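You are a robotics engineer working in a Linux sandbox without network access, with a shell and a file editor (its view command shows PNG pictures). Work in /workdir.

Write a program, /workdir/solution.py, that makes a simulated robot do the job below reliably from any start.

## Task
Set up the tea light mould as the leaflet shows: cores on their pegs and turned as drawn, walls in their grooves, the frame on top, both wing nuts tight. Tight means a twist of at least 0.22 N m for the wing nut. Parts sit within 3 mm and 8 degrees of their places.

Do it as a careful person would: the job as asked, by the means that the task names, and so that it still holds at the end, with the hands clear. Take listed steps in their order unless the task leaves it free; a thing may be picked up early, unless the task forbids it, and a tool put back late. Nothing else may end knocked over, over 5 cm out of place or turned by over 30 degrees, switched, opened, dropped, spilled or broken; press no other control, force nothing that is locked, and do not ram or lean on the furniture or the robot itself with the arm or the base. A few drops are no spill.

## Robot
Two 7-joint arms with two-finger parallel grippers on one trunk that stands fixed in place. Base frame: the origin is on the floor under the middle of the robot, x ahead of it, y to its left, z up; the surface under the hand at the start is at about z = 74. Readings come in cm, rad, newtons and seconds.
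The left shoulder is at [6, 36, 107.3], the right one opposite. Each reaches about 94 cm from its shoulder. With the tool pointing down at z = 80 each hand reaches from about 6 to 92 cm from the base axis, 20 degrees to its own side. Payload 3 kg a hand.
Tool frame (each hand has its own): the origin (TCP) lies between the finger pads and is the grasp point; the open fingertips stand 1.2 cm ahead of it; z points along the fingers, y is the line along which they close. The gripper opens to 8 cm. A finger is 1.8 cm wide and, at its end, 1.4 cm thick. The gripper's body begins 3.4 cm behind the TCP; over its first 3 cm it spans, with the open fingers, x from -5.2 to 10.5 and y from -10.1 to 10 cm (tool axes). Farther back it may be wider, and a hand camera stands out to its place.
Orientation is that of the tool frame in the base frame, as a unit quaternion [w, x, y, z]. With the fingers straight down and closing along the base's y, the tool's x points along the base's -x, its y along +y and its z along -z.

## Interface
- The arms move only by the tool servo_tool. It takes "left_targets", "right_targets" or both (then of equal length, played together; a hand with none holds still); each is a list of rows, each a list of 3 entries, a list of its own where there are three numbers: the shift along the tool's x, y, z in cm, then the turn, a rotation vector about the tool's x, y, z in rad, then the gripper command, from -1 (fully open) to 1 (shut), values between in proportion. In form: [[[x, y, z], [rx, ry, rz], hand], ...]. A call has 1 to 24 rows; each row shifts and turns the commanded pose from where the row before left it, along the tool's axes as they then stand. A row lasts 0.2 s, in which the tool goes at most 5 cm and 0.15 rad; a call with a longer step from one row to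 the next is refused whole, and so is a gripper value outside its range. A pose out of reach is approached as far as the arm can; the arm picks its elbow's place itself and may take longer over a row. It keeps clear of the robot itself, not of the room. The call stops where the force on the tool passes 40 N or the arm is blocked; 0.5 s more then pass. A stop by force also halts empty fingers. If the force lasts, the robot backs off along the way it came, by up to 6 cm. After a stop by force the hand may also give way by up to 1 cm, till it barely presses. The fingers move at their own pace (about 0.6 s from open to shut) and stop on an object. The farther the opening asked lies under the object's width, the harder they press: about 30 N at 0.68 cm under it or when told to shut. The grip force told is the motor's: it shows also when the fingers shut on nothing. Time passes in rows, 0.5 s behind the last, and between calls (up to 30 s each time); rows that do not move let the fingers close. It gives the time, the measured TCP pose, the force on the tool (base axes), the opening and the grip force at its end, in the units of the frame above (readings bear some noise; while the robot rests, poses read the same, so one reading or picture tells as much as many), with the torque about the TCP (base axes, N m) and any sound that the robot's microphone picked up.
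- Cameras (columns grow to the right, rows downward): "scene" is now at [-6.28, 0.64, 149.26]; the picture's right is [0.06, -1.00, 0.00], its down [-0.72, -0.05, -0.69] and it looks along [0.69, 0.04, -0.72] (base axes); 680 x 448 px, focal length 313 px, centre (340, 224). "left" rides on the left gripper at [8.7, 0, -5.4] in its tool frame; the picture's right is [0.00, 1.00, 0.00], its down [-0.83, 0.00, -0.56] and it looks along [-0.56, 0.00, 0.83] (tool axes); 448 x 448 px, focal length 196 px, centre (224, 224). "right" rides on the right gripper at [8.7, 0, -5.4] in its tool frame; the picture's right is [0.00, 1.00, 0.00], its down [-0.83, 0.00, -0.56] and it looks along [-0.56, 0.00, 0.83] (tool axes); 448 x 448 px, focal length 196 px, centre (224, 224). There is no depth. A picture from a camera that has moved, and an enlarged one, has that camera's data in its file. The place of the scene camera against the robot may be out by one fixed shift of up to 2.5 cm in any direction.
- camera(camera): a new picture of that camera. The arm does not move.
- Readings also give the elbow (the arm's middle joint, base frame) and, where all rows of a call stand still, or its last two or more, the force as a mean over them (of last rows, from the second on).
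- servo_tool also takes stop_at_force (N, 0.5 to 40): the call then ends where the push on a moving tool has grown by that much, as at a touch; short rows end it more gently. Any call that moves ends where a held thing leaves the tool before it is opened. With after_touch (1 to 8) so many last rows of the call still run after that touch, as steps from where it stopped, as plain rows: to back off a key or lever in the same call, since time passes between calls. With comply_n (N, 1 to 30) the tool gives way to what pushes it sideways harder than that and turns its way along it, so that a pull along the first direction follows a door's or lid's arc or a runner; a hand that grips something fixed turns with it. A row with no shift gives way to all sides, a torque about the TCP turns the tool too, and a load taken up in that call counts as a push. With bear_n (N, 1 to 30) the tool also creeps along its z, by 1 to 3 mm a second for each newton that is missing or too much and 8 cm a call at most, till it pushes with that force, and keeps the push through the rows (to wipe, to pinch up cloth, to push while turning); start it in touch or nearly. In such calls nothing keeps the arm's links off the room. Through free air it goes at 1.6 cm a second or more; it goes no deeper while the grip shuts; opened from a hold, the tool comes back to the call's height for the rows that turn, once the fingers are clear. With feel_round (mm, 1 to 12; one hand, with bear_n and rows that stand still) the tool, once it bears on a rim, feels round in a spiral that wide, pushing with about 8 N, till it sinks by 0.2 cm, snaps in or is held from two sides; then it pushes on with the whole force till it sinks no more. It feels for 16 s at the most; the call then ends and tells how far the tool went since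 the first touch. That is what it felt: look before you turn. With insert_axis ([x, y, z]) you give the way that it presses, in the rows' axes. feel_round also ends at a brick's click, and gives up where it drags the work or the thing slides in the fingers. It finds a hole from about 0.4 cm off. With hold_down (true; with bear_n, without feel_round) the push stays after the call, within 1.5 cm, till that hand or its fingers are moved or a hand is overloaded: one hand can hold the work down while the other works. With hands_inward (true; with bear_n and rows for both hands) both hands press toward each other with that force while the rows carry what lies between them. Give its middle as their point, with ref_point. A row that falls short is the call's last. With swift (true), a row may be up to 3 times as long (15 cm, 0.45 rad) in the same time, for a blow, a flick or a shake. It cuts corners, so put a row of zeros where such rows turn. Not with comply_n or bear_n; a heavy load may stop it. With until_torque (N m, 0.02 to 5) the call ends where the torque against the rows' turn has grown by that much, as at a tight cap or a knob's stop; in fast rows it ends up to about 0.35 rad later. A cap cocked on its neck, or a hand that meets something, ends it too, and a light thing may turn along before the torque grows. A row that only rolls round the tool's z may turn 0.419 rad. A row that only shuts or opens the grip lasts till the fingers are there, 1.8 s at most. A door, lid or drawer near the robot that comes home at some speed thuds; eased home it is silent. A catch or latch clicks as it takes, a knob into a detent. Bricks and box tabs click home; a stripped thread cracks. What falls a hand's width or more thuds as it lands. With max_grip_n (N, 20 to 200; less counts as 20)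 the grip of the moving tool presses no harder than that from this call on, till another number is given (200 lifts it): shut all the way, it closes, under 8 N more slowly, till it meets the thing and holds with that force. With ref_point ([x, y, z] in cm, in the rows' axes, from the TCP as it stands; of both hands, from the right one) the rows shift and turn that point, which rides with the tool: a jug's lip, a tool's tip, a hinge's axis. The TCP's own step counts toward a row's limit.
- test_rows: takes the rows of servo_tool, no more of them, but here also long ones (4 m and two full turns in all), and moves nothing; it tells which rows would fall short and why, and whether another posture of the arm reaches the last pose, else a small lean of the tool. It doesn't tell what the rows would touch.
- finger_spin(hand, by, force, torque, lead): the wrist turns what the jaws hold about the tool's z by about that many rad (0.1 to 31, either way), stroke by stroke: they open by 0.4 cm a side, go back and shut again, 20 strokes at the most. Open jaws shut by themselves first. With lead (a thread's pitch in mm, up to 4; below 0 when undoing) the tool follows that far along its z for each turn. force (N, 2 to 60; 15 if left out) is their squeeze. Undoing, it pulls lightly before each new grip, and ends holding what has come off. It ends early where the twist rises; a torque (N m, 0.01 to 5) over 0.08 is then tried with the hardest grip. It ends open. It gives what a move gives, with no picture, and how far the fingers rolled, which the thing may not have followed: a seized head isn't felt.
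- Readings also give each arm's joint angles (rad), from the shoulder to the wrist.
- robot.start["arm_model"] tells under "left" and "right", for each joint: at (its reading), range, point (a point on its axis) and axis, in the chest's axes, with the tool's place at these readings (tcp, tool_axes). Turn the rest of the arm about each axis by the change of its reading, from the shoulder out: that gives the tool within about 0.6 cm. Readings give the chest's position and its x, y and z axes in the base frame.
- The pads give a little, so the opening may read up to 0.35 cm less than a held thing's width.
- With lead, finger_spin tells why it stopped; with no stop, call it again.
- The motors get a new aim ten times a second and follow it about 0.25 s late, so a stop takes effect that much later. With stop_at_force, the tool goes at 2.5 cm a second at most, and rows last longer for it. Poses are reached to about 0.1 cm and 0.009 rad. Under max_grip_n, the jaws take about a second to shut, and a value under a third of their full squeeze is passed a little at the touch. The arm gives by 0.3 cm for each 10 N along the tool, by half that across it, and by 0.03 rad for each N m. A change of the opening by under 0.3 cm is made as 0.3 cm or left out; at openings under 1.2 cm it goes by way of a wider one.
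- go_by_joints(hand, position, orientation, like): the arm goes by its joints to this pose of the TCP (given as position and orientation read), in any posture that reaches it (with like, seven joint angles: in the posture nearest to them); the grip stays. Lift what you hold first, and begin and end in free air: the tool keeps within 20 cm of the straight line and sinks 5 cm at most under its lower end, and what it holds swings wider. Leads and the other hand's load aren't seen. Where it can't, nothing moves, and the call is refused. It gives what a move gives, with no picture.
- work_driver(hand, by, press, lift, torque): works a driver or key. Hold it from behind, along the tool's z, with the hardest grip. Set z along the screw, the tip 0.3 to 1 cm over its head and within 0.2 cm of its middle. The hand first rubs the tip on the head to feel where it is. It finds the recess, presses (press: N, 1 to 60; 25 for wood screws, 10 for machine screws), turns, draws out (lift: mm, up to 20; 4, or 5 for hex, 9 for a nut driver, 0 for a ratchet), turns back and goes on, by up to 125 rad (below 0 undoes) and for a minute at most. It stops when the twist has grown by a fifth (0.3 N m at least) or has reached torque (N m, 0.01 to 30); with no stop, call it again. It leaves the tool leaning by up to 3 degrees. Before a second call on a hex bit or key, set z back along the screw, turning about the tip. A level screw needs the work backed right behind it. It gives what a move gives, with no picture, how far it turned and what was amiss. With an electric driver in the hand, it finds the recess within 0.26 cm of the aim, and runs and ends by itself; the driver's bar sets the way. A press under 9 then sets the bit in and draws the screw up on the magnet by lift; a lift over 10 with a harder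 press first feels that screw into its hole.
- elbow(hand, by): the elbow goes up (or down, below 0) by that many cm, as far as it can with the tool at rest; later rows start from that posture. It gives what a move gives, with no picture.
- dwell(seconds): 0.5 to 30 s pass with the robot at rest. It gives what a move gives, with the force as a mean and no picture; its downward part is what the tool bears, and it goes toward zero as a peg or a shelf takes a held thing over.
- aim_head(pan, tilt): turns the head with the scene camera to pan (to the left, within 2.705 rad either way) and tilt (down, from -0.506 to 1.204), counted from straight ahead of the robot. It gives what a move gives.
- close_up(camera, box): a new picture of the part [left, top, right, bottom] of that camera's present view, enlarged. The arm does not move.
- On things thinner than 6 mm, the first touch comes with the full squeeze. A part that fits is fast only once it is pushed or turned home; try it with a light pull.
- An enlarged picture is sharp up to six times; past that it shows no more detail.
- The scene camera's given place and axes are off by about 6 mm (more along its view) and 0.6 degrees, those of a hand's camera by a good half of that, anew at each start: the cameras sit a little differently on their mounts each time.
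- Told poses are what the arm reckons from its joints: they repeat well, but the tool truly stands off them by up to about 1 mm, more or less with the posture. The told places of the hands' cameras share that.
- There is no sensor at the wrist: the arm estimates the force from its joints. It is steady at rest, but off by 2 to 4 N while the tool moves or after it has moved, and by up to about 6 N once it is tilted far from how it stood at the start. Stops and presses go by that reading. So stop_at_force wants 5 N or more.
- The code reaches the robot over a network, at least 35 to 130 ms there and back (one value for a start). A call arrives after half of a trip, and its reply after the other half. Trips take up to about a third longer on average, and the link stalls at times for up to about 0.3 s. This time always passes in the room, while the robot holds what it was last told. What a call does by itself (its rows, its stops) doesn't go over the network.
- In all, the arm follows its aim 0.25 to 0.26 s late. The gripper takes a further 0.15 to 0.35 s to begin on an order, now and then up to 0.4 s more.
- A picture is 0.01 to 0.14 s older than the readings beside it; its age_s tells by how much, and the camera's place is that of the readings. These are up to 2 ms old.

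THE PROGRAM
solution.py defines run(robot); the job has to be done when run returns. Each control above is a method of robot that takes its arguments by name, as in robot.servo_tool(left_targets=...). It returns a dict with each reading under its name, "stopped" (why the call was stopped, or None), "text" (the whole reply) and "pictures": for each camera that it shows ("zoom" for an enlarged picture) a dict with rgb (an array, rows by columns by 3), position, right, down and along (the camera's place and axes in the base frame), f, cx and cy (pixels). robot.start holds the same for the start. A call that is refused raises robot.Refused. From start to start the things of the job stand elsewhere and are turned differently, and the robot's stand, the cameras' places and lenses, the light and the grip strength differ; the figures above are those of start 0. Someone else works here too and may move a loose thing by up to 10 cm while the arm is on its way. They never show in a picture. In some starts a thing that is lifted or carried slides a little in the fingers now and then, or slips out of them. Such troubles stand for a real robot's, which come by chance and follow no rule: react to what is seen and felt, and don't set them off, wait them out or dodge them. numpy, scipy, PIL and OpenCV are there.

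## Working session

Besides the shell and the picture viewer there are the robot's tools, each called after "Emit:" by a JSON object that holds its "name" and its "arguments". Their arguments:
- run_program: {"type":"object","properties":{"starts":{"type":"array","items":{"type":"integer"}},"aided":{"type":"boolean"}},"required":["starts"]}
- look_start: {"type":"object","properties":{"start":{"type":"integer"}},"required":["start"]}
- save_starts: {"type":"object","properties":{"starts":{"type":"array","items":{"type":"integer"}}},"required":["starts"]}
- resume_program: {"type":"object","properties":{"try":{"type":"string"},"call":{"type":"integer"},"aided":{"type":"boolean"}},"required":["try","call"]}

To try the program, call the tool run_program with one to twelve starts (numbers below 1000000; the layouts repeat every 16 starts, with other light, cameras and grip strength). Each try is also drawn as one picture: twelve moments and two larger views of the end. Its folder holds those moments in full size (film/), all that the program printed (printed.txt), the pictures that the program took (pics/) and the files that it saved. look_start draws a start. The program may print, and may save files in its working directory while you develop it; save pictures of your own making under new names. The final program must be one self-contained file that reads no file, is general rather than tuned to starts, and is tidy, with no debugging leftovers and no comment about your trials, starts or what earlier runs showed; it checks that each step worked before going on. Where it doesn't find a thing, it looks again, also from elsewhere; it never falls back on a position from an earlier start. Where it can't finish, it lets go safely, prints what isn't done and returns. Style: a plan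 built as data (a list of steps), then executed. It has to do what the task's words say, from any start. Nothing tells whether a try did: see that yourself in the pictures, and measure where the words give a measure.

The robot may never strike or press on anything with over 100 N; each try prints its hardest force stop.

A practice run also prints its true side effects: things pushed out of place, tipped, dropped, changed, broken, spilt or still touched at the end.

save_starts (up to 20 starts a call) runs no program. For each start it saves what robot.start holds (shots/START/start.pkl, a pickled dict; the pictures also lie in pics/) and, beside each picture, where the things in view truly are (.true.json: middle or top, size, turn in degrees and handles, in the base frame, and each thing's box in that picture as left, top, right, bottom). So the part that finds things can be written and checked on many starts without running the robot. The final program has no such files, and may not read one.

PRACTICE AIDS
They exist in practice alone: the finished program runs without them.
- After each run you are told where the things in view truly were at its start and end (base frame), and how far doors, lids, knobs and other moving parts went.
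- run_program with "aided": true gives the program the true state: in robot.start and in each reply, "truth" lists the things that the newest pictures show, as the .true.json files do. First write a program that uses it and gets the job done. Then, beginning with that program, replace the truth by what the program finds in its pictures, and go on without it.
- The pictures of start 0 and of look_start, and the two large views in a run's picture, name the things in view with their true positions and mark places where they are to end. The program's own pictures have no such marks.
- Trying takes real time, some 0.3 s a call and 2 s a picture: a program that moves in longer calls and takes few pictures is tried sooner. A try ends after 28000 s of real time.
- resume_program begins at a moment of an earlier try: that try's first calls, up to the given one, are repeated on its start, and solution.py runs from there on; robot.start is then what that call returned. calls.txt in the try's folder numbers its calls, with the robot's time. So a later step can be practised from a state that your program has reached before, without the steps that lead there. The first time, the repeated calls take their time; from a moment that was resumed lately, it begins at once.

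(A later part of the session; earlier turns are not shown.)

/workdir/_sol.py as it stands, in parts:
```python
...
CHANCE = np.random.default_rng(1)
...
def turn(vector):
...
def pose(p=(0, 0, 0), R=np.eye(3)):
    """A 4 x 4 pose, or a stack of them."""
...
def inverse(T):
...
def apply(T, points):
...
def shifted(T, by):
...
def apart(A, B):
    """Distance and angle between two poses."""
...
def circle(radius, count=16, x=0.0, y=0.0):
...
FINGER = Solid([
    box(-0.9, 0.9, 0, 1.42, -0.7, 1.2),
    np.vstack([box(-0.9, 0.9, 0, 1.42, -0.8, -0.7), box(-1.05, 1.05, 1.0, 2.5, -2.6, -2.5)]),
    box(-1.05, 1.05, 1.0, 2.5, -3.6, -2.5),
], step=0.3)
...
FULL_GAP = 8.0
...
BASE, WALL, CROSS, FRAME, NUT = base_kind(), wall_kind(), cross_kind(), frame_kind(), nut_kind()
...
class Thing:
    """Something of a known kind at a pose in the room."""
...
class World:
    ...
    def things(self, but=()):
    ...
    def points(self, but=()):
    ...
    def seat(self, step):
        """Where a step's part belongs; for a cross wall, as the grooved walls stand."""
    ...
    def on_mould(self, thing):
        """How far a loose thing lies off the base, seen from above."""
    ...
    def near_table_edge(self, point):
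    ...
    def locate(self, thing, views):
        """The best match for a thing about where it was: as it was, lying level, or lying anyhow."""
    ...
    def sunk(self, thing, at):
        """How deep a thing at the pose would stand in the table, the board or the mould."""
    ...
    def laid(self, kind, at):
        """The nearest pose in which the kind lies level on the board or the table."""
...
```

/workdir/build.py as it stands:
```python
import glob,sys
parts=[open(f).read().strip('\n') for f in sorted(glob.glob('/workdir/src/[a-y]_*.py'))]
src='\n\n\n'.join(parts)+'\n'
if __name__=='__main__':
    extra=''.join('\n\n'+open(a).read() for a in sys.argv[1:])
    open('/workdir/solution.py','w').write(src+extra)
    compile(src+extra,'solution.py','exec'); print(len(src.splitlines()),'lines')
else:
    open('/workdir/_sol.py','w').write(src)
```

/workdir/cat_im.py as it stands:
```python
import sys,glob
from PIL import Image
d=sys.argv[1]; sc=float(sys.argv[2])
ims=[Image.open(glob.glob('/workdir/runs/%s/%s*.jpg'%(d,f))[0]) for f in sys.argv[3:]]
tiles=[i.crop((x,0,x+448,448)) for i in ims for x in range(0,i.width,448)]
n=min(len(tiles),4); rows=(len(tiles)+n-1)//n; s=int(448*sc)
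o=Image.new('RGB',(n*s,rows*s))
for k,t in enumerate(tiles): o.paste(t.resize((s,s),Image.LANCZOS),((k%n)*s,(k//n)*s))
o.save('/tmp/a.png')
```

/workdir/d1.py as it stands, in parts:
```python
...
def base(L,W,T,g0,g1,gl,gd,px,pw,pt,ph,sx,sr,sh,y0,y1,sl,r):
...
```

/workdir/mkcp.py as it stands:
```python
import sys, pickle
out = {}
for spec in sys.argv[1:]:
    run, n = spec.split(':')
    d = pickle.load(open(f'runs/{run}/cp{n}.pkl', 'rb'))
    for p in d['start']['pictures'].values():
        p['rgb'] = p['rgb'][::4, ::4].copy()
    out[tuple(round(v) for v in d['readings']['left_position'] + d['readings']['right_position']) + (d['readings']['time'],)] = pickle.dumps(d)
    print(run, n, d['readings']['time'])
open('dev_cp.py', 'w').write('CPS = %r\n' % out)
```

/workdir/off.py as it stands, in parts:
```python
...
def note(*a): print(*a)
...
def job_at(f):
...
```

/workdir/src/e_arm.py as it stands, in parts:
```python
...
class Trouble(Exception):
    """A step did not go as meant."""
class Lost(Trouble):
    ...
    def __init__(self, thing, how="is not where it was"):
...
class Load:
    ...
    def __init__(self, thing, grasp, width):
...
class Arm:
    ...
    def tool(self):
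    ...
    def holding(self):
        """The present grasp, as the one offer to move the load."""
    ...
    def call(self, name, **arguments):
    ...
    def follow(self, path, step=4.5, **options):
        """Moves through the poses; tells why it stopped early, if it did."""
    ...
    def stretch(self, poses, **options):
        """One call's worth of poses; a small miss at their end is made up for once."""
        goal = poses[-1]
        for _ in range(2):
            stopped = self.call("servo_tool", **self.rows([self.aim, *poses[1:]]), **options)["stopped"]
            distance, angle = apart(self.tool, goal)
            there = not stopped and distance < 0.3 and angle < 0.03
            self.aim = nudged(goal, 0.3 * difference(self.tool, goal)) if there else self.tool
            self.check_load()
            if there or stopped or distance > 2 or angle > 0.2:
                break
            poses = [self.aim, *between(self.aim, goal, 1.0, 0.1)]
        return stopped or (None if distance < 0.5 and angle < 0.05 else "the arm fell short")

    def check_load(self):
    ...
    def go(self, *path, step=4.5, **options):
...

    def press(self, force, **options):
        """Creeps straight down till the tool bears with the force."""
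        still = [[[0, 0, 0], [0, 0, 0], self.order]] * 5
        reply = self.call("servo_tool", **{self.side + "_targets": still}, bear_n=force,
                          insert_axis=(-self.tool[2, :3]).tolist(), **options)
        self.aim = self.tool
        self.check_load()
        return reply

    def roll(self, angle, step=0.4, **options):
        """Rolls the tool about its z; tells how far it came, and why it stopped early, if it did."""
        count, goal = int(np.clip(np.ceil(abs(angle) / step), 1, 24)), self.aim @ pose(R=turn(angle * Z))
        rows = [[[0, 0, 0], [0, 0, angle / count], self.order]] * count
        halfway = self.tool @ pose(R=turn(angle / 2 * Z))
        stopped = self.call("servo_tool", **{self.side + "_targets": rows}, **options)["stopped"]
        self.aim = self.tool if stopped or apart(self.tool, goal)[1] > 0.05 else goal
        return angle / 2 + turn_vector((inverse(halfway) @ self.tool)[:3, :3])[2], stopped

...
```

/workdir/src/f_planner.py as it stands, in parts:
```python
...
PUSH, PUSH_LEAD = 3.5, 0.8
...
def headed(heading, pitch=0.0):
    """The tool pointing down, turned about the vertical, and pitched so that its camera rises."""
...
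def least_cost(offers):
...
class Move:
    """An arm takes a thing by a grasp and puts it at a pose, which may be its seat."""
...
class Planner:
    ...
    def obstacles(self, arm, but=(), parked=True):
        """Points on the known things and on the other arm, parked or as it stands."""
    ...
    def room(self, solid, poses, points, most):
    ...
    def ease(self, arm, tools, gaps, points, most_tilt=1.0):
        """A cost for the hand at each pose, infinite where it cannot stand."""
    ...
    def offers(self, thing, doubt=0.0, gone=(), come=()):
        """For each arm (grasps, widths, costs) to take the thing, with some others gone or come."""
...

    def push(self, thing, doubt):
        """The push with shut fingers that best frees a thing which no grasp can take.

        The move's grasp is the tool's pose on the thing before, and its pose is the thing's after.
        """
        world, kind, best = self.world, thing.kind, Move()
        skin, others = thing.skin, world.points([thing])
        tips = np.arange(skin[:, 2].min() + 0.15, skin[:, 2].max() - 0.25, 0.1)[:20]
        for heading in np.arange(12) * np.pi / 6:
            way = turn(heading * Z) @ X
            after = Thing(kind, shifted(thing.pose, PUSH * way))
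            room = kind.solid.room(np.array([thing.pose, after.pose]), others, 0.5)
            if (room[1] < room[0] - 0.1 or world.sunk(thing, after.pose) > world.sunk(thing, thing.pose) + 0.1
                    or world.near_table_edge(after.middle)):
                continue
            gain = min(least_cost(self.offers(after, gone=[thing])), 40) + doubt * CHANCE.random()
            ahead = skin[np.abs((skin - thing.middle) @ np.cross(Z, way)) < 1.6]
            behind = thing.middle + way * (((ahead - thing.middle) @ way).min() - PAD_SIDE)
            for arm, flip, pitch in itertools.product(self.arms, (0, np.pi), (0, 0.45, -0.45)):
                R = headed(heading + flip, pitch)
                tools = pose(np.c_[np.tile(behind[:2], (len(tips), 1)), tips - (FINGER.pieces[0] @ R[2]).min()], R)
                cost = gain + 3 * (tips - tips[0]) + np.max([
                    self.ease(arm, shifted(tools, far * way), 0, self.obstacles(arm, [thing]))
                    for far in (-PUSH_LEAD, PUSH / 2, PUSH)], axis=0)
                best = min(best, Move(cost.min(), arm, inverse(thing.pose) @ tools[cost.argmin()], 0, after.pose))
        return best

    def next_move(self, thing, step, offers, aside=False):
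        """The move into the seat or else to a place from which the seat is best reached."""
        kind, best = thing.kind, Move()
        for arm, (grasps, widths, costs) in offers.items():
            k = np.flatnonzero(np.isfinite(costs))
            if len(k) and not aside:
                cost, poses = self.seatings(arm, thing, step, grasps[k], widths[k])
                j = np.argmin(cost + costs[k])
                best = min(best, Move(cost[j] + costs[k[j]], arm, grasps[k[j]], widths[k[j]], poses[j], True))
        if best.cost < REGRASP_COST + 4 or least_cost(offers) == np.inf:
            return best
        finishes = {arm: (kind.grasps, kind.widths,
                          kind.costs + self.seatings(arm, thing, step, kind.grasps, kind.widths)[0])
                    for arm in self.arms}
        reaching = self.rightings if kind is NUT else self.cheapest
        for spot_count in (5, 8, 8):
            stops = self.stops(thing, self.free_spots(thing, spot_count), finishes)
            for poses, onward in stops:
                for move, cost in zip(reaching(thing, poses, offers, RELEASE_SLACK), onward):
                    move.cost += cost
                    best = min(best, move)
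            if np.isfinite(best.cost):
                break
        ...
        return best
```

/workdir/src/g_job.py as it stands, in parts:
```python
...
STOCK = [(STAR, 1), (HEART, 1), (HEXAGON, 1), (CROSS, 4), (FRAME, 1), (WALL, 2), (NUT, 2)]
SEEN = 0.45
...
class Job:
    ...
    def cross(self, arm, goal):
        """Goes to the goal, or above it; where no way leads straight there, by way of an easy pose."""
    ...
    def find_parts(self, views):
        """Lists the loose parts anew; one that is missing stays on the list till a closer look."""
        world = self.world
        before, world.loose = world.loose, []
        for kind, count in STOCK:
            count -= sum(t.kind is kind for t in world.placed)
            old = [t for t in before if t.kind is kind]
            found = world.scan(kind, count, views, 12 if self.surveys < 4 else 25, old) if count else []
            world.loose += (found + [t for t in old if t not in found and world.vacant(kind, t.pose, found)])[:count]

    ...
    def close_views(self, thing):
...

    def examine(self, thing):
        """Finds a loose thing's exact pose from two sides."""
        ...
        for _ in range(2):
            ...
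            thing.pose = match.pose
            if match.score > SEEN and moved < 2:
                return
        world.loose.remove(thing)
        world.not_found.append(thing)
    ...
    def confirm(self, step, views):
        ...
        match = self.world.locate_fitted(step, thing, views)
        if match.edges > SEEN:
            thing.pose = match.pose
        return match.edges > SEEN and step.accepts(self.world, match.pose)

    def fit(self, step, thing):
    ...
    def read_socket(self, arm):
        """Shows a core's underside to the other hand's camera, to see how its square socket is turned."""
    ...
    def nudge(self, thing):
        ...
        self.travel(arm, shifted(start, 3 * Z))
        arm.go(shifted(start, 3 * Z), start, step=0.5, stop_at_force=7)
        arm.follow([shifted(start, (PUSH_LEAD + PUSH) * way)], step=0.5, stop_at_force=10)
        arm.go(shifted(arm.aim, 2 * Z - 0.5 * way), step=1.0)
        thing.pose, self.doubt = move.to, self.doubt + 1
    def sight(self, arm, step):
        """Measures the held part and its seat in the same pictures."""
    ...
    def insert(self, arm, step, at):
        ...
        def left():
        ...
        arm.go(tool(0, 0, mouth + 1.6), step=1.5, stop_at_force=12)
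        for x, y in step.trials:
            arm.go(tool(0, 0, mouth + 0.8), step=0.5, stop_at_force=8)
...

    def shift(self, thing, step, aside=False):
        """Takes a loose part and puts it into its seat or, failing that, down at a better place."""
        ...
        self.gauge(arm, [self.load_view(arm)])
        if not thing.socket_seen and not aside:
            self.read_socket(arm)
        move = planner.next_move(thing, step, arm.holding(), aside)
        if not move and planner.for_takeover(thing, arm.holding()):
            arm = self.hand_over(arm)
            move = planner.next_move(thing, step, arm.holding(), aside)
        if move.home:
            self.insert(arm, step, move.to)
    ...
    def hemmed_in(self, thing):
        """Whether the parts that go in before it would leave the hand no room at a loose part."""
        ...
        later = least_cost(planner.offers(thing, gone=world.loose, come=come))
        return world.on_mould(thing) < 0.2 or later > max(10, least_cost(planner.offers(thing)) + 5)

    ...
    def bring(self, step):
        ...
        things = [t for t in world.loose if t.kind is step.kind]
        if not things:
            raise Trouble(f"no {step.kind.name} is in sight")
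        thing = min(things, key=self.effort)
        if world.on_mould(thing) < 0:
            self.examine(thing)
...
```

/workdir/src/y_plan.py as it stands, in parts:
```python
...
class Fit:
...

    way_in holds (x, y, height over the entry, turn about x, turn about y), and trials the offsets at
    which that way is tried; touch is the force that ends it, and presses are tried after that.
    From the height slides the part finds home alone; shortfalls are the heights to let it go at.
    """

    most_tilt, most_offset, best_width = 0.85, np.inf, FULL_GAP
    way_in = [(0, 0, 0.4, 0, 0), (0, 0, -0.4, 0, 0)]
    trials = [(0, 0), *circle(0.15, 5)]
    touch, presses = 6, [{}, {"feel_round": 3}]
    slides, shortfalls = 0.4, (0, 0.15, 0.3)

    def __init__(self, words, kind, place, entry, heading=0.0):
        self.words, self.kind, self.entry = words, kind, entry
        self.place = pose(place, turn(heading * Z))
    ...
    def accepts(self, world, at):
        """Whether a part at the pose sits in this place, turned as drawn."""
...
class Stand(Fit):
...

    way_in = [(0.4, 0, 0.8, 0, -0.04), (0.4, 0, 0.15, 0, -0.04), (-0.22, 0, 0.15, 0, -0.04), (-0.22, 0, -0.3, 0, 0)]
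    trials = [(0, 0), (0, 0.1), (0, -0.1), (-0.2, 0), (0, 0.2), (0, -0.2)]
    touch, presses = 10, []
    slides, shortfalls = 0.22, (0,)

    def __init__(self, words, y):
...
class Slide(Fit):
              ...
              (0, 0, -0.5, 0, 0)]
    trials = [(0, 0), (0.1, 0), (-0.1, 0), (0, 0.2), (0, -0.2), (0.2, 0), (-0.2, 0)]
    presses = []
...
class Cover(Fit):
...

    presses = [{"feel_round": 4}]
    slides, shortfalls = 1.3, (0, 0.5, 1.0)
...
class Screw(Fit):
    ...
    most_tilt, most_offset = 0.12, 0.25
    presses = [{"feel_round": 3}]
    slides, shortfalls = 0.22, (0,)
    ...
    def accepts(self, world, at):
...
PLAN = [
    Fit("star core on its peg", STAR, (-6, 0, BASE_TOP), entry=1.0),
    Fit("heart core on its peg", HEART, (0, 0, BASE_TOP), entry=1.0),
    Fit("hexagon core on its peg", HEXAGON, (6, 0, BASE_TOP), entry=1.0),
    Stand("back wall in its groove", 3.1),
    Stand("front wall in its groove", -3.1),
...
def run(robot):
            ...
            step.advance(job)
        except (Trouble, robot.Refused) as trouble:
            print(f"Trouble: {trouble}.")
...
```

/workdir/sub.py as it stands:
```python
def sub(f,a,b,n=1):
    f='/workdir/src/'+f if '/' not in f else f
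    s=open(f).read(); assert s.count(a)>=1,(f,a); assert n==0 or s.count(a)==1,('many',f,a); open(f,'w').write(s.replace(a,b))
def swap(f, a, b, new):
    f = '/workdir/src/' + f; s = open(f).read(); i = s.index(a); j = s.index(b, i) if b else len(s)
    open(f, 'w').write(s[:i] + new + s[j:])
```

```bash
cd /workdir && python3 - <<'E'
from sub import sub, swap
# arm: press with rubbing
swap('e_arm.py', '    def press(self, force, **options):', '    def roll(self', '''    def press(self, force, rub=(), **options):
        """Creeps straight down till the tool bears with the force, and rubs along by the given shifts."""
        rows = [[(shift @ self.tool[:3, :3]).tolist(), [0, 0, 0], self.order] for shift in [0 * Z] * 5 + list(rub)]
        self.call("servo_tool", **{self.side + "_targets": rows}, bear_n=force,
                  insert_axis=(-self.tool[2, :3]).tolist(), **options)
        self.aim = self.tool
        self.check_load()

''')
swap('f_planner.py', '    def push(self, thing, doubt):', '    def next_move', '''    def push(self, thing, doubt):
        """The push with shut fingers, from behind or on its top, that best frees a thing no grasp can take.

        The move's grasp is the tool's pose on the thing before, and its pose is the thing's after.
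        """
        world, kind, best = self.world, thing.kind, Move()
        skin, middle = thing.skin, thing.middle
        tips = np.arange(skin[:, 2].min() + 0.15, skin[:, 2].max() - 0.25, 0.15)[:12]
        crown = skin[np.argmax(skin[:, 2] - 0.3 * np.linalg.norm((skin - middle)[:, :2], axis=1))]
        for heading in np.arange(12) * np.pi / 6:
            way = turn(heading * Z) @ X
            after = Thing(kind, shifted(thing.pose, PUSH * way))
            meets = [np.diff(kind.solid.room(np.array([thing.pose, after.pose]), world.points(but), 0.5))[0] < -0.1
                     for but in (world.loose, [thing])]
            if (meets[0] or world.sunk(thing, after.pose) > world.sunk(thing, thing.pose) + 0.1
                    or world.near_table_edge(after.middle)):
                continue
            gain = min(least_cost(self.offers(after, gone=[thing])), 40) - min(world.on_mould(after), 9)
            gain += 15 * meets[1] + doubt * CHANCE.random() + np.r_[3 * (tips - skin[:, 2].min()), 10]
            rear = ((skin[np.abs((skin - middle) @ np.cross(Z, way)) < 1.6] - middle) @ way).min()
            for arm, quarter, pitch in itertools.product(self.arms, range(4), (0, 0.45, -0.45)):
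                R = headed(heading + quarter * np.pi / 2, pitch)
                behind = (middle + way * (rear - np.abs(FINGER.pieces[0] @ (way @ R)).max())) * (1, 1, 0)
                spots = np.vstack([behind + np.outer(tips, Z), crown + PUSH_LEAD * way - 0.4 * Z])
                tools = pose(spots - (FINGER.pieces[0] @ R[2]).min() * Z, R)
                cost = gain + np.max([self.ease(arm, shifted(tools, far * way), 0, self.obstacles(arm, [thing]))
                                      for far in (-PUSH_LEAD, PUSH / 2, PUSH)], axis=0)
                best = min(best, Move(cost.min(), arm, inverse(thing.pose) @ tools[cost.argmin()], 0, after.pose))
        return best

''')
sub('g_job.py', '''        arm.go(shifted(start, 3 * Z), start, step=0.5, stop_at_force=7)
        arm.follow([shifted(start, (PUSH_LEAD + PUSH) * way)], step=0.5, stop_at_force=10)
''', '''        if not arm.follow([shifted(start, 3 * Z), start], step=0.4, stop_at_force=7):
            arm.follow([shifted(start, (PUSH_LEAD + PUSH) * way)], step=0.5, stop_at_force=10)
        elif apart(arm.tool, start)[0] < 1.2:
            arm.press(7, rub=[PUSH * way / 18] * 18)
        else:
            raise Trouble(f"the fingers met something above the {thing.kind.name}")
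''')
sub('g_job.py', '''        """Lists the loose parts anew; one that is missing stays on the list till a closer look."""
        world = self.world
        before, world.loose = world.loose, []
        for kind, count in STOCK:
            count -= sum(t.kind is kind for t in world.placed)
            old = [t for t in before if t.kind is kind]
''', '''        """Lists the loose parts anew; one that is missing or on the mould stays till a closer look."""
        world = self.world
        before, world.loose = world.loose, [t for t in world.loose if world.on_mould(t) < 0]
        for kind, count in STOCK:
            count -= sum(t.kind is kind for t in world.things())
            old = [t for t in before if t.kind is kind and t not in world.loose]
''')
sub('g_job.py', '''        for _ in range(2):
            match = world.locate(thing, self.close_views(thing))
            if match.score < 0.7 * SEEN:
                break
''', '''        for hint, proof in ((0.7 * SEEN, self.proof(kind)), (SEEN, self.proof(kind)), (SEEN, SEEN)):
            match = world.locate(thing, self.close_views(thing))
            if match.score < hint:
                break
''')
sub('g_job.py', '''            if match.score > SEEN and moved < 2:
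                return
''', '''            if match.score > SEEN and match.edges > proof and moved < 2:
                thing.examined = True
                return
''')
sub('g_job.py', '''    def examine(self, thing):''', '''    def proof(self, kind):
        """The share of a thing's edges that a close look has to bear out."""
        return max(SEEN, 0.76 - 0.015 * self.doubt) if kind is WALL else SEEN

    def examine(self, thing):''')
sub('g_job.py', '''        if match.edges > SEEN:
            thing.pose = match.pose
        return match.edges > SEEN and step.accepts(self.world, match.pose)
''', '''        if match.edges < self.proof(step.kind):
            return False
        thing.pose = match.pose
        return step.accepts(self.world, match.pose)
''')
swap('g_job.py', '        for x, y in step.trials:', '    def shift(', '''        for count, (x, y) in enumerate(step.trials):
            arm.go(tool(0, 0, mouth + 0.8), step=0.5, stop_at_force=8)
            self.sight(arm, step)
            way, enough = [tool(*row) for row in np.add(step.way_in, (x, y, mouth, 0, 0))], step.slides + 0.02 * count
            arm.go(way[0], step=0.5)
            if not arm.follow(way[1:], step=0.1, stop_at_force=step.touch):
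                arm.follow([tool(x, y, bottom)], step=0.25, stop_at_force=8)
            note("insert", x, y, "left %.2f" % left(), arm.readings[arm.side + "_force"])
            for rub, options in step.presses:
                if left() > enough:
                    arm.press(10, np.outer(rub, world.seat(step)[:3, 0]), **options)
                    note("feel", options, (inverse(world.seat(step)) @ arm.tool - inverse(world.seat(step)) @ tool(0, 0, 0))[:3, 3], arm.readings[arm.side + "_force"], arm.readings["time"])
            if left() < enough:
                return
            arm.go(shifted(arm.aim, max(0.2, mouth + 0.8 - left()) * Z), step=0.5)
        raise Trouble(f"the {kind.name} does not go into its place")

''')
sub('g_job.py', '''        if not thing.socket_seen and not aside:
            self.read_socket(arm)
        move = planner.next_move(thing, step, arm.holding(), aside)
''', '''        move = planner.next_move(thing, step, arm.holding(), aside)
        if move.home and not thing.socket_seen:
            self.read_socket(arm)
            move = planner.next_move(thing, step, arm.holding())
''')
sub('g_job.py', '''later > max(10, least_cost(planner.offers(thing)) + 5)''', '''later > np.clip(least_cost(planner.offers(thing)) + 5, 10, 40)''')
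sub('g_job.py', '''        if not things:
            raise Trouble(f"no {step.kind.name} is in sight")
        thing = min(things, key=self.effort)
''', '''        wanted = sum(s.kind is step.kind and s not in self.fitted for s in PLAN)
        if len(things) < (wanted if self.doubt < 8 else 1):
            raise Trouble(f"a {step.kind.name} is not in sight")
        for thing in things:
            if len(things) > 1 and not thing.examined:
                self.examine(thing)
        thing = min(things, key=self.effort)
''')
swap('y_plan.py', '    way_in holds (x, y', '    def __init__(self, words, kind', '''    way_in holds (x, y, height over the entry, turn about x, turn about y), and trials the offsets at
    which that way is tried; touch is the force that ends it. If the part catches, the presses follow,
    each with the shifts by which it rubs along x and its way of feeling. From the height slides the
    part finds home alone; shortfalls are the heights to let it go at.
    """

    most_tilt, most_offset, best_width = 0.85, np.inf, FULL_GAP
    way_in = [(0, 0, 0.4, 0, 0), (0, 0, -0.4, 0, 0)]
    trials = [(0, 0), *circle(0.15, 5)]
    touch, presses = 6, [((), {}), ((), {"feel_round": 3})]
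    slides, shortfalls = 0.5, (0, 0.15, 0.3)

''')
sub('y_plan.py', '''    way_in = [(0.4, 0, 0.8, 0, -0.04), (0.4, 0, 0.15, 0, -0.04), (-0.22, 0, 0.15, 0, -0.04), (-0.22, 0, -0.3, 0, 0)]
''', '''    way_in = [(0.45, 0, 0.9, 0, -0.06), (0.45, 0, 0.2, 0, -0.06), (-0.15, 0, 0.2, 0, -0.06), (-0.15, 0, -0.3, 0, 0)]
''')
sub('y_plan.py', '''    touch, presses = 10, []
    slides, shortfalls = 0.22, (0,)
''', '''    touch, presses = 10, [([0.05] * 10 + [-0.05] * 3 + [0] * 3, {})]
    slides, shortfalls = 0.05, (0,)
''')
sub('y_plan.py', '(0, 0.2), (0, -0.2), (0.2, 0), (-0.2, 0)]', '(0.2, 0), (-0.2, 0), (0, 0.1), (0, -0.1)]')
sub('y_plan.py', 'presses = [{"feel_round": 4}]', 'presses = [((), {"feel_round": 4})]')
sub('y_plan.py', 'presses = [{"feel_round": 3}]', 'presses = [((), {"feel_round": 3})]')
sub('y_plan.py', 'except (Trouble, robot.Refused) as trouble:', 'except (Trouble, robot.Refused, ValueError, IndexError) as trouble:')
E
cat > t_push.py <<'E'
exec(open("off.py").read())
for f,k in (('runs/034_start20/cp662.pkl',NUT),('runs/034_start28/cp639.pkl',WALL)):
    j=job_at(f); W=j.world; P=j.planner
    t=[t for t in W.loose if t.kind is k][0]
    for _ in range(4):
        t0=time.time(); m=P.push(t,0); B=inverse(W.base.pose)
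        if not m: print('none'); break
        print(apply(B,t.middle), m.cost, m.arm.side, 'tcp', (B@t.pose@m.grasp)[:3,3], 'x', (B@t.pose@m.grasp)[:3,0], 'way', (B@m.to-B@t.pose)[:3,3], '%.1fs'%(time.time()-t0))
        t.pose=W.laid(k,m.to); print('  then', least_cost(P.offers(t)))
        if least_cost(P.offers(t))<np.inf: break
j=job_at('runs/034_start20/cp73.pkl'); print([(t.kind.name,j.hemmed_in(t)) for t in j.world.loose])
E
python3 t_push.py
```

```text
[-0.86  8.01  0.73] 11.467565634184668 left tcp [-0.93  8.85  2.28] x [-0.03 -1.   -0.  ] way [0.12 3.5  0.  ] 12.6s
  then 5.154436122545133
[0.05 6.13 1.83] 47.975433830077186 left tcp [0.21 5.47 4.45] x [-0.07 -1.   -0.  ] way [0.23 3.49 0.  ] 12.7s
  then 8.117882864967516
[('star core', False), ('heart core', False), ('hexagon core', False), ('cross wall', np.False_), ('cross wall', False), ('cross wall', False), ('cross wall', False), ('clamp frame', np.False_), ('grooved wall', False), ('grooved wall', np.False_), ('wing nut', np.True_), ('wing nut', np.True_)]
```

```bash
cd /workdir && grep -E "STEP" runs/034_start16/log.txt | head -3; grep -E "STEP back" runs/034_start2[26]/log.txt | head -3;  python3 mkcp.py 034_start20:662 034_start28:639 034_start26:238 034_start22:239; python3 build.py dev.py dev_cp.py dev_run.py; for a in 20:662 28:639 26:238 22:239; do r=${a%%:*}; n=${a##*:}; sed -n "$((n-1)),$((n+2))p" runs/034_start$r/calls.txt | cut -c1-80; echo; done
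```

```text
 300 STEP star core on its peg cp 73
 407 STEP star core on its peg cp 112
 637 STEP star core on its peg cp 156
runs/034_start22/log.txt: 623 STEP back wall in its groove cp 239
runs/034_start22/log.txt: 763 STEP back wall in its groove cp 308
runs/034_start22/log.txt: 886 STEP back wall in its groove cp 346
034_start20 662 1045.6
034_start28 639 1052.9
034_start26 238 382.0
034_start22 239 367.0
2473 lines
661 1045.6 s go_by_joints
662 1045.7 s close_up
663 1049.3 s test_rows
664 1052.7 s servo_tool

638 1052.9 s go_by_joints
639 1052.9 s close_up
640 1053.8 s test_rows
641 1055.3 s servo_tool

237 382.0 s servo_tool
238 382.0 s close_up
239 383.6 s test_rows
240 385.2 s servo_tool

238 367.0 s servo_tool
239 367.0 s close_up
240 370.6 s test_rows
241 372.8 s servo_tool
```

Emit:
{"name": "resume_program", "arguments": {"try": "034_start28", "call": 639, "aided": true}}

```text
start 28: the program ran to its end; ended at 2412 s after 801 calls; force stops 0; side effects: none; picture: runs/035_start28/film.png
truly, at the start (base frame, cm): mould base middle [51.8, 10.8, 78.8], turned -86.0 degrees; star core middle [38.6, -13.1, 76.1], turned 5.0 degrees; heart core middle [49.0, 28.3, 76.1], turned 118.0 degrees; hexagon core middle [52.8, -31.3, 75.9], turned 43.0 degrees; grooved wall middle [44.5, 42.2, 77.0], turned -177.0 degrees; grooved wall middle [59.5, -9.7, 77.0], turned 17.0 degrees; cross wall middle [61.2, 37.1, 76.8], turned -46.0 degrees; cross wall middle [61.1, 52.0, 76.8], turned 132.0 degrees; cross wall middle [67.6, 10.2, 76.8], turned 160.0 degrees; cross wall middle [62.2, 2.7, 76.8], turned 63.0 degrees; clamp frame middle [40.0, 10.1, 75.3], turned -86.0 degrees; wing nut middle [35.1, 36.4, 75.5], turned 34.0 degrees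; wing nut middle [63.5, -16.0, 75.5], turned -133.0 degrees; work board middle [51.8, 10.8, 74.4], turned -86.0 degrees; mould leaflet middle [87.2, 18.0, 87.3], turned -86.0 degrees
truly, at the end (base frame, cm): mould base middle [51.5, 10.9, 78.8], turned -87.0 degrees; star core middle [51.4, 16.9, 77.7], turned -87.0 degrees; heart core middle [51.5, 10.9, 77.7], turned -87.0 degrees; hexagon core middle [51.8, 4.9, 77.7], turned 93.0 degrees; grooved wall middle [48.4, 10.8, 78.1], turned -87.0 degrees; grooved wall middle [54.6, 11.1, 78.1], turned -87.0 degrees; cross wall middle [51.7, 7.9, 78.4], turned 92.0 degrees; cross wall middle [52.0, 2.0, 78.4], turned -87.0 degrees; cross wall middle [51.4, 13.9, 78.4], turned 93.0 degrees; cross wall middle [51.0, 19.9, 78.4], turned -88.0 degrees; clamp frame middle [51.5, 10.9, 80.9], turned -87.0 degrees; wing nut middle [52.1, -1.0, 82.4], turned 69.0 degrees; wing nut middle [50.9, 22.8, 82.4], turned -162.0 degrees
Trouble: the grooved wall is not in its place.
Trouble: the wing nut is not where it was.
The mould is set up.
```

Emit:
{"name": "resume_program", "arguments": {"try": "034_start20", "call": 662, "aided": true}}

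```text
start 20: the program ran to its end; ended at 1716 s after 334 calls; force stops 1, the hardest at 40 N; side effects: none; picture: runs/036_start20/film.png
truly, at the start (base frame, cm): mould base middle [60.3, 8.6, 78.8], turned -88.0 degrees; star core middle [69.1, -29.5, 76.1], turned 158.0 degrees; heart core middle [76.4, 16.1, 76.1], turned -68.0 degrees; hexagon core middle [41.5, -7.2, 75.3], turned 91.0 degrees; grooved wall middle [67.3, 27.5, 77.0], turned 173.0 degrees; grooved wall middle [47.0, -27.5, 77.0], turned -92.0 degrees; cross wall middle [55.2, 34.0, 76.8], turned -16.0 degrees; cross wall middle [68.7, 18.5, 76.8], turned -143.0 degrees; cross wall middle [80.0, -15.0, 76.5], turned -114.0 degrees; cross wall middle [58.9, -17.2, 76.8], turned -170.0 degrees; clamp frame middle [48.5, 8.2, 75.3], turned -88.0 degrees; wing nut middle [68.3, 9.7, 75.5], turned 58.0 degrees; wing nut middle [63.3, -14.5, 75.5], turned 4.0 degrees; work board middle [60.3, 8.6, 74.4], turned -88.0 degrees
truly, at the end (base frame, cm): mould base middle [60.2, 8.6, 78.8], turned -88.0 degrees; star core middle [60.2, 14.6, 77.7], turned -88.0 degrees; heart core middle [60.3, 8.6, 77.7], turned -88.0 degrees; hexagon core middle [60.4, 2.7, 77.7], turned -88.0 degrees; grooved wall middle [63.4, 8.7, 78.1], turned 92.0 degrees; grooved wall middle [57.1, 8.5, 78.1], turned -88.0 degrees; cross wall middle [60.0, 17.6, 78.4], turned 92.0 degrees; cross wall middle [60.2, 11.6, 78.4], turned -88.0 degrees; cross wall middle [60.5, -0.4, 78.4], turned -88.0 degrees; cross wall middle [60.3, 5.6, 78.4], turned 92.0 degrees; clamp frame middle [60.2, 8.6, 80.9], turned -88.0 degrees; wing nut middle [60.6, -3.3, 82.4], turned 153.0 degrees; wing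 nut middle [59.9, 20.5, 82.4], turned 162.0 degrees
The mould is set up.
```

Emit:
{"name": "resume_program", "arguments": {"try": "034_start26", "call": 238, "aided": true}}

```text
start 26: the program ran to its end; ended at 1730 s after 870 calls; force stops 0; side effects: none; picture: runs/037_start26/film.png
truly, at the start (base frame, cm): mould base middle [65.8, 17.2, 78.8], turned 113.0 degrees; star core middle [51.5, -6.7, 76.1], turned 166.0 degrees; heart core middle [42.6, 38.5, 76.1], turned 46.0 degrees; hexagon core middle [57.4, -17.9, 76.1], turned 85.0 degrees; grooved wall middle [57.2, 42.8, 77.0], turned 4.0 degrees; grooved wall middle [71.0, -24.0, 77.0], turned -120.0 degrees; cross wall middle [50.3, 50.0, 76.8], turned 124.0 degrees; cross wall middle [58.7, 49.4, 76.8], turned -146.0 degrees; cross wall middle [65.5, -3.4, 76.8], turned 178.0 degrees; cross wall middle [40.0, -19.5, 76.0], turned -10.0 degrees; clamp frame middle [43.6, 13.3, 75.3], turned -99.0 degrees; wing nut middle [42.0, 43.5, 75.5], turned -167.0 degrees; wing nut middle [58.0, -24.3, 75.5], turned 41.0 degrees; work board middle [57.3, 11.3, 74.4], turned -86.0 degrees
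truly, at the end (base frame, cm): mould base middle [65.8, 17.4, 78.8], turned 112.0 degrees; star core middle [67.9, 11.8, 77.7], turned 112.0 degrees; heart core middle [65.7, 17.4, 77.7], turned 112.0 degrees; hexagon core middle [63.5, 23.0, 77.7], turned -68.0 degrees; grooved wall middle [62.9, 16.2, 78.1], turned -68.0 degrees; grooved wall middle [68.6, 18.6, 78.1], turned 112.0 degrees; cross wall middle [69.2, 9.1, 78.4], turned 112.0 degrees; cross wall middle [64.6, 20.1, 78.4], turned -67.0 degrees; cross wall middle [66.9, 14.6, 78.4], turned 113.0 degrees; cross wall middle [62.3, 25.7, 78.4], turned -67.0 degrees; clamp frame middle [65.8, 17.4, 80.9], turned -68.0 degrees; wing nut middle [70.2, 6.4, 82.4], turned -13.0 degrees; wing nut middle [61.3, 28.4, 82.4], turned -121.0 degrees; mould leaflet middle [92.1, 3.7, 87.3], turned -92.0 degrees; work board middle [57.3, 11.3, 74.4], turned -86.0 degrees
Trouble: the wing nut is not where it was.
Trouble: the wing nut is not where it was.
Trouble: the wing nut is not where it was.
Trouble: the wing nut is not in its place.
Trouble: a move of the right arm ended early: the arm fell short.
Trouble: no clear way for the right arm.
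Trouble: no clear way for the right arm.
Trouble: no clear way for the right arm.
Trouble: no clear way for the right arm.
Trouble: no clear way for the right arm.
Trouble: no clear way for the right arm.
Trouble: no clear way for the right arm.
Trouble: no clear way for the right arm.
The mould is set up.
```

```bash
cd /workdir && grep -hE "insert|feel" runs/035_start28/log.txt runs/037_start26/log.txt | cut -c1-110 | head -24; awk '/STEP first wing/{p=1} p' runs/037_start26/log.txt | grep -vE "stroke|gap|torque" | cut -c1-200 | head -90
```

```text
1010 insert 0 0 left 0.14 [0.2, -1.5, 0.6]
1018 feel {} [ 0.11 -0.05 -0.14] [-2.4, -7.0, 9.2] 1385.0
1120 insert 0 0 left -0.12 [-0.4, 0.9, 1.1]
1184 insert 0 0 left 1.18 [0.9, 0.5, 2.8]
1243 insert 0 0 left 1.20 [0.6, 1.4, 1.5]
1285 insert 0 0 left 1.13 [0.8, 0.4, 1.2]
1335 insert 0 0 left 1.20 [1.1, 0.2, 1.3]
1385 insert 0 0 left -0.08 [0.6, 2.5, 3.0]
1541 insert 0 0 left -0.06 [2.7, 3.3, 5.1]
1634 insert 0 0 left -0.14 [0.9, 0.5, 2.4]
 356 insert 0 0 left -0.07 [-3.9, 1.3, 2.5]
 452 insert 0 0 left 0.01 [-1.6, 0.4, 9.4]
 562 insert 0 0 left 1.58 [-0.3, 1.1, -0.6]
 626 insert 0 0 left 1.23 [0.3, -2.2, -1.1]
 679 insert 0 0 left 1.21 [0.2, -0.2, -2.1]
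 745 insert 0 0 left 1.20 [-0.6, 0.2, -0.4]
 800 insert 0 0 left 0.09 [0.0, -0.3, -3.4]
 921 insert 0 0 left 0.66 [-1.0, 0.8, 0.3]
 956 feel {'feel_round': 3} [ 0.83 -0.28 -1.15] [-0.4, 0.5, 4.9] 1017.1
1059 insert 0 0 left -0.15 [1.6, -0.8, -2.5]
1353 insert 0 0 left -0.14 [-1.1, -1.1, 4.4]
 808 STEP first wing nut on its stud cp 595
 820     o092_loc_wing e0.82 c0.74 [ 58.13 -24.14  75.43] moved [-0.1  -0.04 -0.05] up [ 0.    1.   -0.03] off level 0.14
 832     o093_loc_wing e0.63 c0.72 [42.11 43.47 75.62] moved [0.02 0.05 0.07] up [-0.05  1.   -0.01] off level 0.19
 838     o094_loc_wing e0.73 c0.57 [42.   43.5  75.56] moved [-0.11  0.03 -0.07] up [ 0.  1. -0.] off level 0.01
 839   move wing nut left cost 15.2 w3.68 tilt 46>29 [58.3  41.85 75.  ] grasp [0.   0.83 1.63]
 846     o095_tr_wing e0.77 c0.89 [ 0.09  0.06 -0.  ] [ 0.  -0.  -0.3]
 853     o096_tr_wing e0.77 c0.90 [ 0.12  0.04 -0.1 ] [ 2.8  0.3 -1.3]
 854   move wing nut left cost 6.8 w3.68 tilt 46>29 [58.11 44.8  74.97] grasp [0.13 0.91 1.66]
 867     o097_tr_wing e0.80 c0.94 [0.1  0.21 0.02] [-2.2 -0.3 -0.1]
 876 STEP first wing nut on its stud cp 640
 882     o098_loc_wing e0.76 c0.41 [58.1  44.88 75.84] moved [0.01 0.31 0.01] up [-0.  0.  1.] off level 0.01
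 882   move wing nut left cost 0.1 w3.72 tilt 0>0 home grasp [0.  0.  1.7]
 889     o099_tr_wing e0.86 c0.40 [ 0.15  0.03 -0.  ] [-0.   0.   0.4]
 895     o100_tr_wing e0.91 c0.46 [0.11 0.05 0.03] [-2.   0.1 -0.5]
 895   move wing nut left cost 0.2 w3.68 tilt 0>2 home grasp [-0.11 -0.07  1.67]
 907     o101_tr_wing e0.89 c0.80 [0.11 0.04 0.07] [-0.1 -0.1  0.1]
 909     o102_tr_mould e0.83 c0.92 [-0.18 -0.18  0.  ] [-0.   0.   0.1]
 913     o103_tr_wing e0.88 c0.80 [-0.02  0.03 -0.07] [-0.2 -0.1 -0.1]
 914     o104_tr_mould e0.72 c0.83 [-0.37  0.86  0.  ] [ 0.   0.  -0.1]
 921 insert 0 0 left 0.66 [-1.0, 0.8, 0.3]
 956   STOP servo_tool stopped in row 5 (left hand): it sank and bears again, or is held from two sides; the comm
 956 feel {'feel_round': 3} [ 0.83 -0.28 -1.15] [-0.4, 0.5, 4.9] 1017.1
 974     o105_tr_mould e0.71 c0.48 [ 0.14 -0.5  -0.  ] [ 0.  -0.  -0.1]
 975   check first wing nut e0.48 [ 0.01  0.   -0.05] 0.29  o106_fit_wing.jpg
 975 STEP second wing nut on its stud cp 682
 984     o107_loc_wing e0.83 c0.75 [ 58.13 -24.23  75.56] moved [-0.01 -0.09  0.12] up [-0.  1. -0.] off level 0.01
 986   move wing nut right cost 17.0 w3.72 tilt 0>57 [55.47 -3.18 75.2 ] grasp [0.   0.63 1.95]
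 994     o108_tr_wing e0.84 c0.55 [ 0.05  0.05 -0.  ] [ 0.   0.  -0.1]
1000     o109_tr_wing e0.86 c0.62 [0.06 0.16 0.01] [0.5 0.1 1.2]
1001   move wing nut right cost 12.6 w3.68 tilt 0>57 [54.96 -0.26 75.21] grasp [-0.17  0.63  2.03]
1007     o110_tr_wing e0.87 c0.41 [ 0.01  0.02 -0.07] [0.7 0.6 0.1]
1015 STEP second wing nut on its stud cp 710
1022     o111_loc_wing e0.82 c0.54 [54.83 -0.23 75.82] moved [-0.43  0.51 -0.01] up [0. 0. 1.] off level 0.01
1023   move wing nut left cost 0.1 w3.72 tilt 0>0 home grasp [0.  0.  1.7]
1029     o112_tr_wing e0.84 c0.47 [-0.02 -0.05  0.  ] [0.  0.  0.3]
1035     o113_tr_wing e0.90 c0.46 [ 0.07 -0.17  0.16] [1.7 0.9 0.1]
1036   move wing nut left cost 0.2 w3.68 tilt 0>2 home grasp [0.01 0.21 1.54]
1043     o114_tr_wing e0.91 c0.62 [ 0.11  0.14 -0.08] [ 0.5 -0.3  0.1]
1045     o115_tr_mould e0.75 c0.79 [0.26 0.51 0.  ] [ 0.   0.  -0.1]
1050     o116_tr_wing e0.90 c0.61 [-0.02  0.02  0.02] [-0.2  0.  -0.1]
1051     o117_tr_mould e0.86 c0.86 [ 0.23 -0.57 -0.  ] [0. 0. 0.]
1059 insert 0 0 left -0.15 [1.6, -0.8, -2.5]
1071     o118_tr_mould e0.80 c0.89 [-0.04 -0.16 -0.  ] [-0.  0.  0.]
1071   check first wing nut e0.45 [ 0.01  0.01 -0.79] 0.84  o119_fit_wing.jpg
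1072   check second wing nu e0.85 [-0.03  0.05 -0.21] 1.12  
1072 STEP both wing nuts tight cp 751
1078     o120_tr_mould e0.75 c0.91 [ 0.05  0.12 -0.  ] [-0.  -0.   0.2]
1078   check second wing nu e0.85 [-0.01 -0.02 -0.16] 1.10  
1099     o121_tr_mould e0.78 c0.94 [-0.16 -0.05  0.  ] [-0.   0.  -0.5]
1100   check first wing nut e0.33 [-0.09  0.02 -0.64] 1.18 BAD o122_fit_wing.jpg
1100 TROUBLE the wing nut is not where it was @ tighten straddle call 762
1121 parts 
1128     o124_tr_mould e0.84 c0.72 [ 0.12 -0.05  0.  ] [ 0.  -0.   0.5]
1128   check first wing nut e0.49 [-0.01 -0.   -0.79] 1.02  o125_fit_wing.jpg
1129   check second wing nu e0.83 [-0.05  0.02 -0.17] 1.08  
1129 STEP both wing nuts tight cp 789
1134     o126_tr_mould e0.84 c0.92 [-0.01  0.11  0.  ] [ 0.1 -0.  -0.2]
1135   check second wing nu e0.85 [-0.01 -0.01 -0.15] 1.08  
1155     o127_tr_mould e0.81 c0.94 [-0.06  0.01 -0.  ] [ 0.   0.  -0.6]
1155   check first wing nut e0.35 [ 0.02  0.   -0.14] 0.37 BAD o128_fit_wing.jpg
1155 TROUBLE the wing nut is not where it was @ tighten straddle call 800
1175 parts 
1186     o130_tr_mould e0.78 c0.89 [ 0.02 -0.09  0.  ] [-0.  -0.   0.5]
1186   check first wing nut e0.47 [-0.01 -0.02 -0.05] 0.81  o131_fit_wing.jpg
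1187   check second wing nu e0.84 [ 0.01  0.02 -0.16] 1.09  
1187 STEP both wing nuts tight cp 828
1196     o132_tr_mould e0.83 c0.90 [0.1  0.07 0.  ] [ 0. -0.  0.]
1197   check second wing nu e0.84 [-0.01 -0.01 -0.16] 1.08  
1217     o133_tr_mould e0.77 c0.93 [-0.15  0.04  0.  ] [-0.  -0.  -0.6]
1217   check first wing nut e0.34 [ 0.03  0.   -0.14] 0.38 BAD o134_fit_wing.jpg
1217 TROUBLE the wing nut is not where it was @ tighten straddle call 841
1236 parts 
1244     o136_tr_mould e0.85 c0.66 [ 0.06 -0.11 -0.  ] [ 0.  -0.   0.4]
1245   check first wing nut e0.43 [ 0.    0.02 -0.59] 2.33 BAD o137_fit_wing.jpg
1251   check first wing nut e0.29 [-0.    0.07 -0.08] 0.68 BAD o138_fit_wing.jpg
1251 TROUBLE the wing nut is not in its place @ catch_up inspect call 876
1261 parts wing(70.6,6.3)
1271     o140_tr_mould e0.84 c0.72 [ 0.06  0.09 -0.  ] [-0.  -0.1  0.2]
1271   check second wing nu e0.89 [-0.02  0.01 -0.17] 1.07  
1271 STEP first wing nut on its stud cp 898
1279     o141_loc_wing e0.84 c0.97 [69.71  8.88 82.03] moved [-0.86  2.54 -1.09] up [ 0.07 -0.85 -0.51] off level 6.76
1287     o142_loc_wing e0.69 c0.96 [69.79  8.92 82.09] moved [0.08 0.04 0.06] up [-0.02 -0.87 -0.48] off level 6.69
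1293     o143_loc_wing e0.65 c0.94 [69.88  8.93 82.28] moved [0.09 0.02 0.2 ] up [ 0.   -0.87 -0.5 ] off level 6.87
1295   move wing nut left cost 25.7 w3.68 tilt 34>52 [51.63  7.46 75.25] grasp [ 0.   -0.96  0.84]
1300     o144_tr_wing e0.64 c0.94 [-0.31  0.32 -0.01] [-0. -0. -3.]
1305     o145_tr_wing e0.86 c0.81 [-0.02 -0.1  -0.23] [ 0.9 -1.6 -1.3]
1305   move wing nut left cost 13.5 w3.65 tilt 34>52 [51.59  7.47 75.21] grasp [ 0.07 -1.21  0.81]
1312     o146_tr_wing e0.86 c0.47 [-0.02  0.01 -0.03] [-0.6  0.4 -0.5]
1319 STEP first wing nut on its stud cp 937
1326     o147_loc_wing e0.75 c0.54 [51.65  7.36 75.82] moved [ 0.02 -0.67 -0.  ] up [ 0. -0.  1.] off level 0.00
```

```bash
cd /workdir && python3 cat_im.py 037_start26 1 o102 o104 o106 o115; awk '/STEP first wing nut on its stud cp 937/{p=1} p' runs/037_start26/log.txt | grep -vE "stroke|gap|torque| o1" | cut -c1-200 | head -24
```

```text
1319 STEP first wing nut on its stud cp 937
1326   move wing nut right cost 2.3 w3.72 tilt 0>0 home grasp [0.  0.  1.7]
1337   move wing nut right cost 0.7 w3.68 tilt 0>1 home grasp [-0.11 -0.03  1.63]
1353 insert 0 0 left -0.14 [-1.1, -1.1, 4.4]
1362   check second wing nu e0.86 [ 0.   -0.01 -0.17] 1.08  
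1363   check first wing nut e0.80 [ 0.    0.02 -0.09] 0.98  
1363 STEP both wing nuts tight cp 977
1366   check second wing nu e0.85 [-0.01 -0.   -0.14] 1.08  
1381   check first wing nut e0.81 [ 0.02  0.01 -0.14] 1.07  
2088 TROUBLE a move of the right arm ended early: the arm fell short @ catch_up inspect views_of travel park cross go call 1105
2110 TROUBLE no clear way for the right arm @ catch_up survey overview travel park cross call 1105
2132 TROUBLE no clear way for the right arm @ catch_up survey overview travel park cross call 1105
2152 TROUBLE no clear way for the right arm @ catch_up survey overview travel park cross call 1105
2172 TROUBLE no clear way for the right arm @ catch_up survey overview travel park cross call 1105
2193 TROUBLE no clear way for the right arm @ catch_up survey overview travel park cross call 1105
2214 TROUBLE no clear way for the right arm @ catch_up survey overview travel park cross call 1105
2236 TROUBLE no clear way for the right arm @ catch_up survey overview travel park cross call 1105
2259 TROUBLE no clear way for the right arm @ catch_up survey overview travel park cross call 1105
2300 END 12 True calls 1108 sim 1730.2
```

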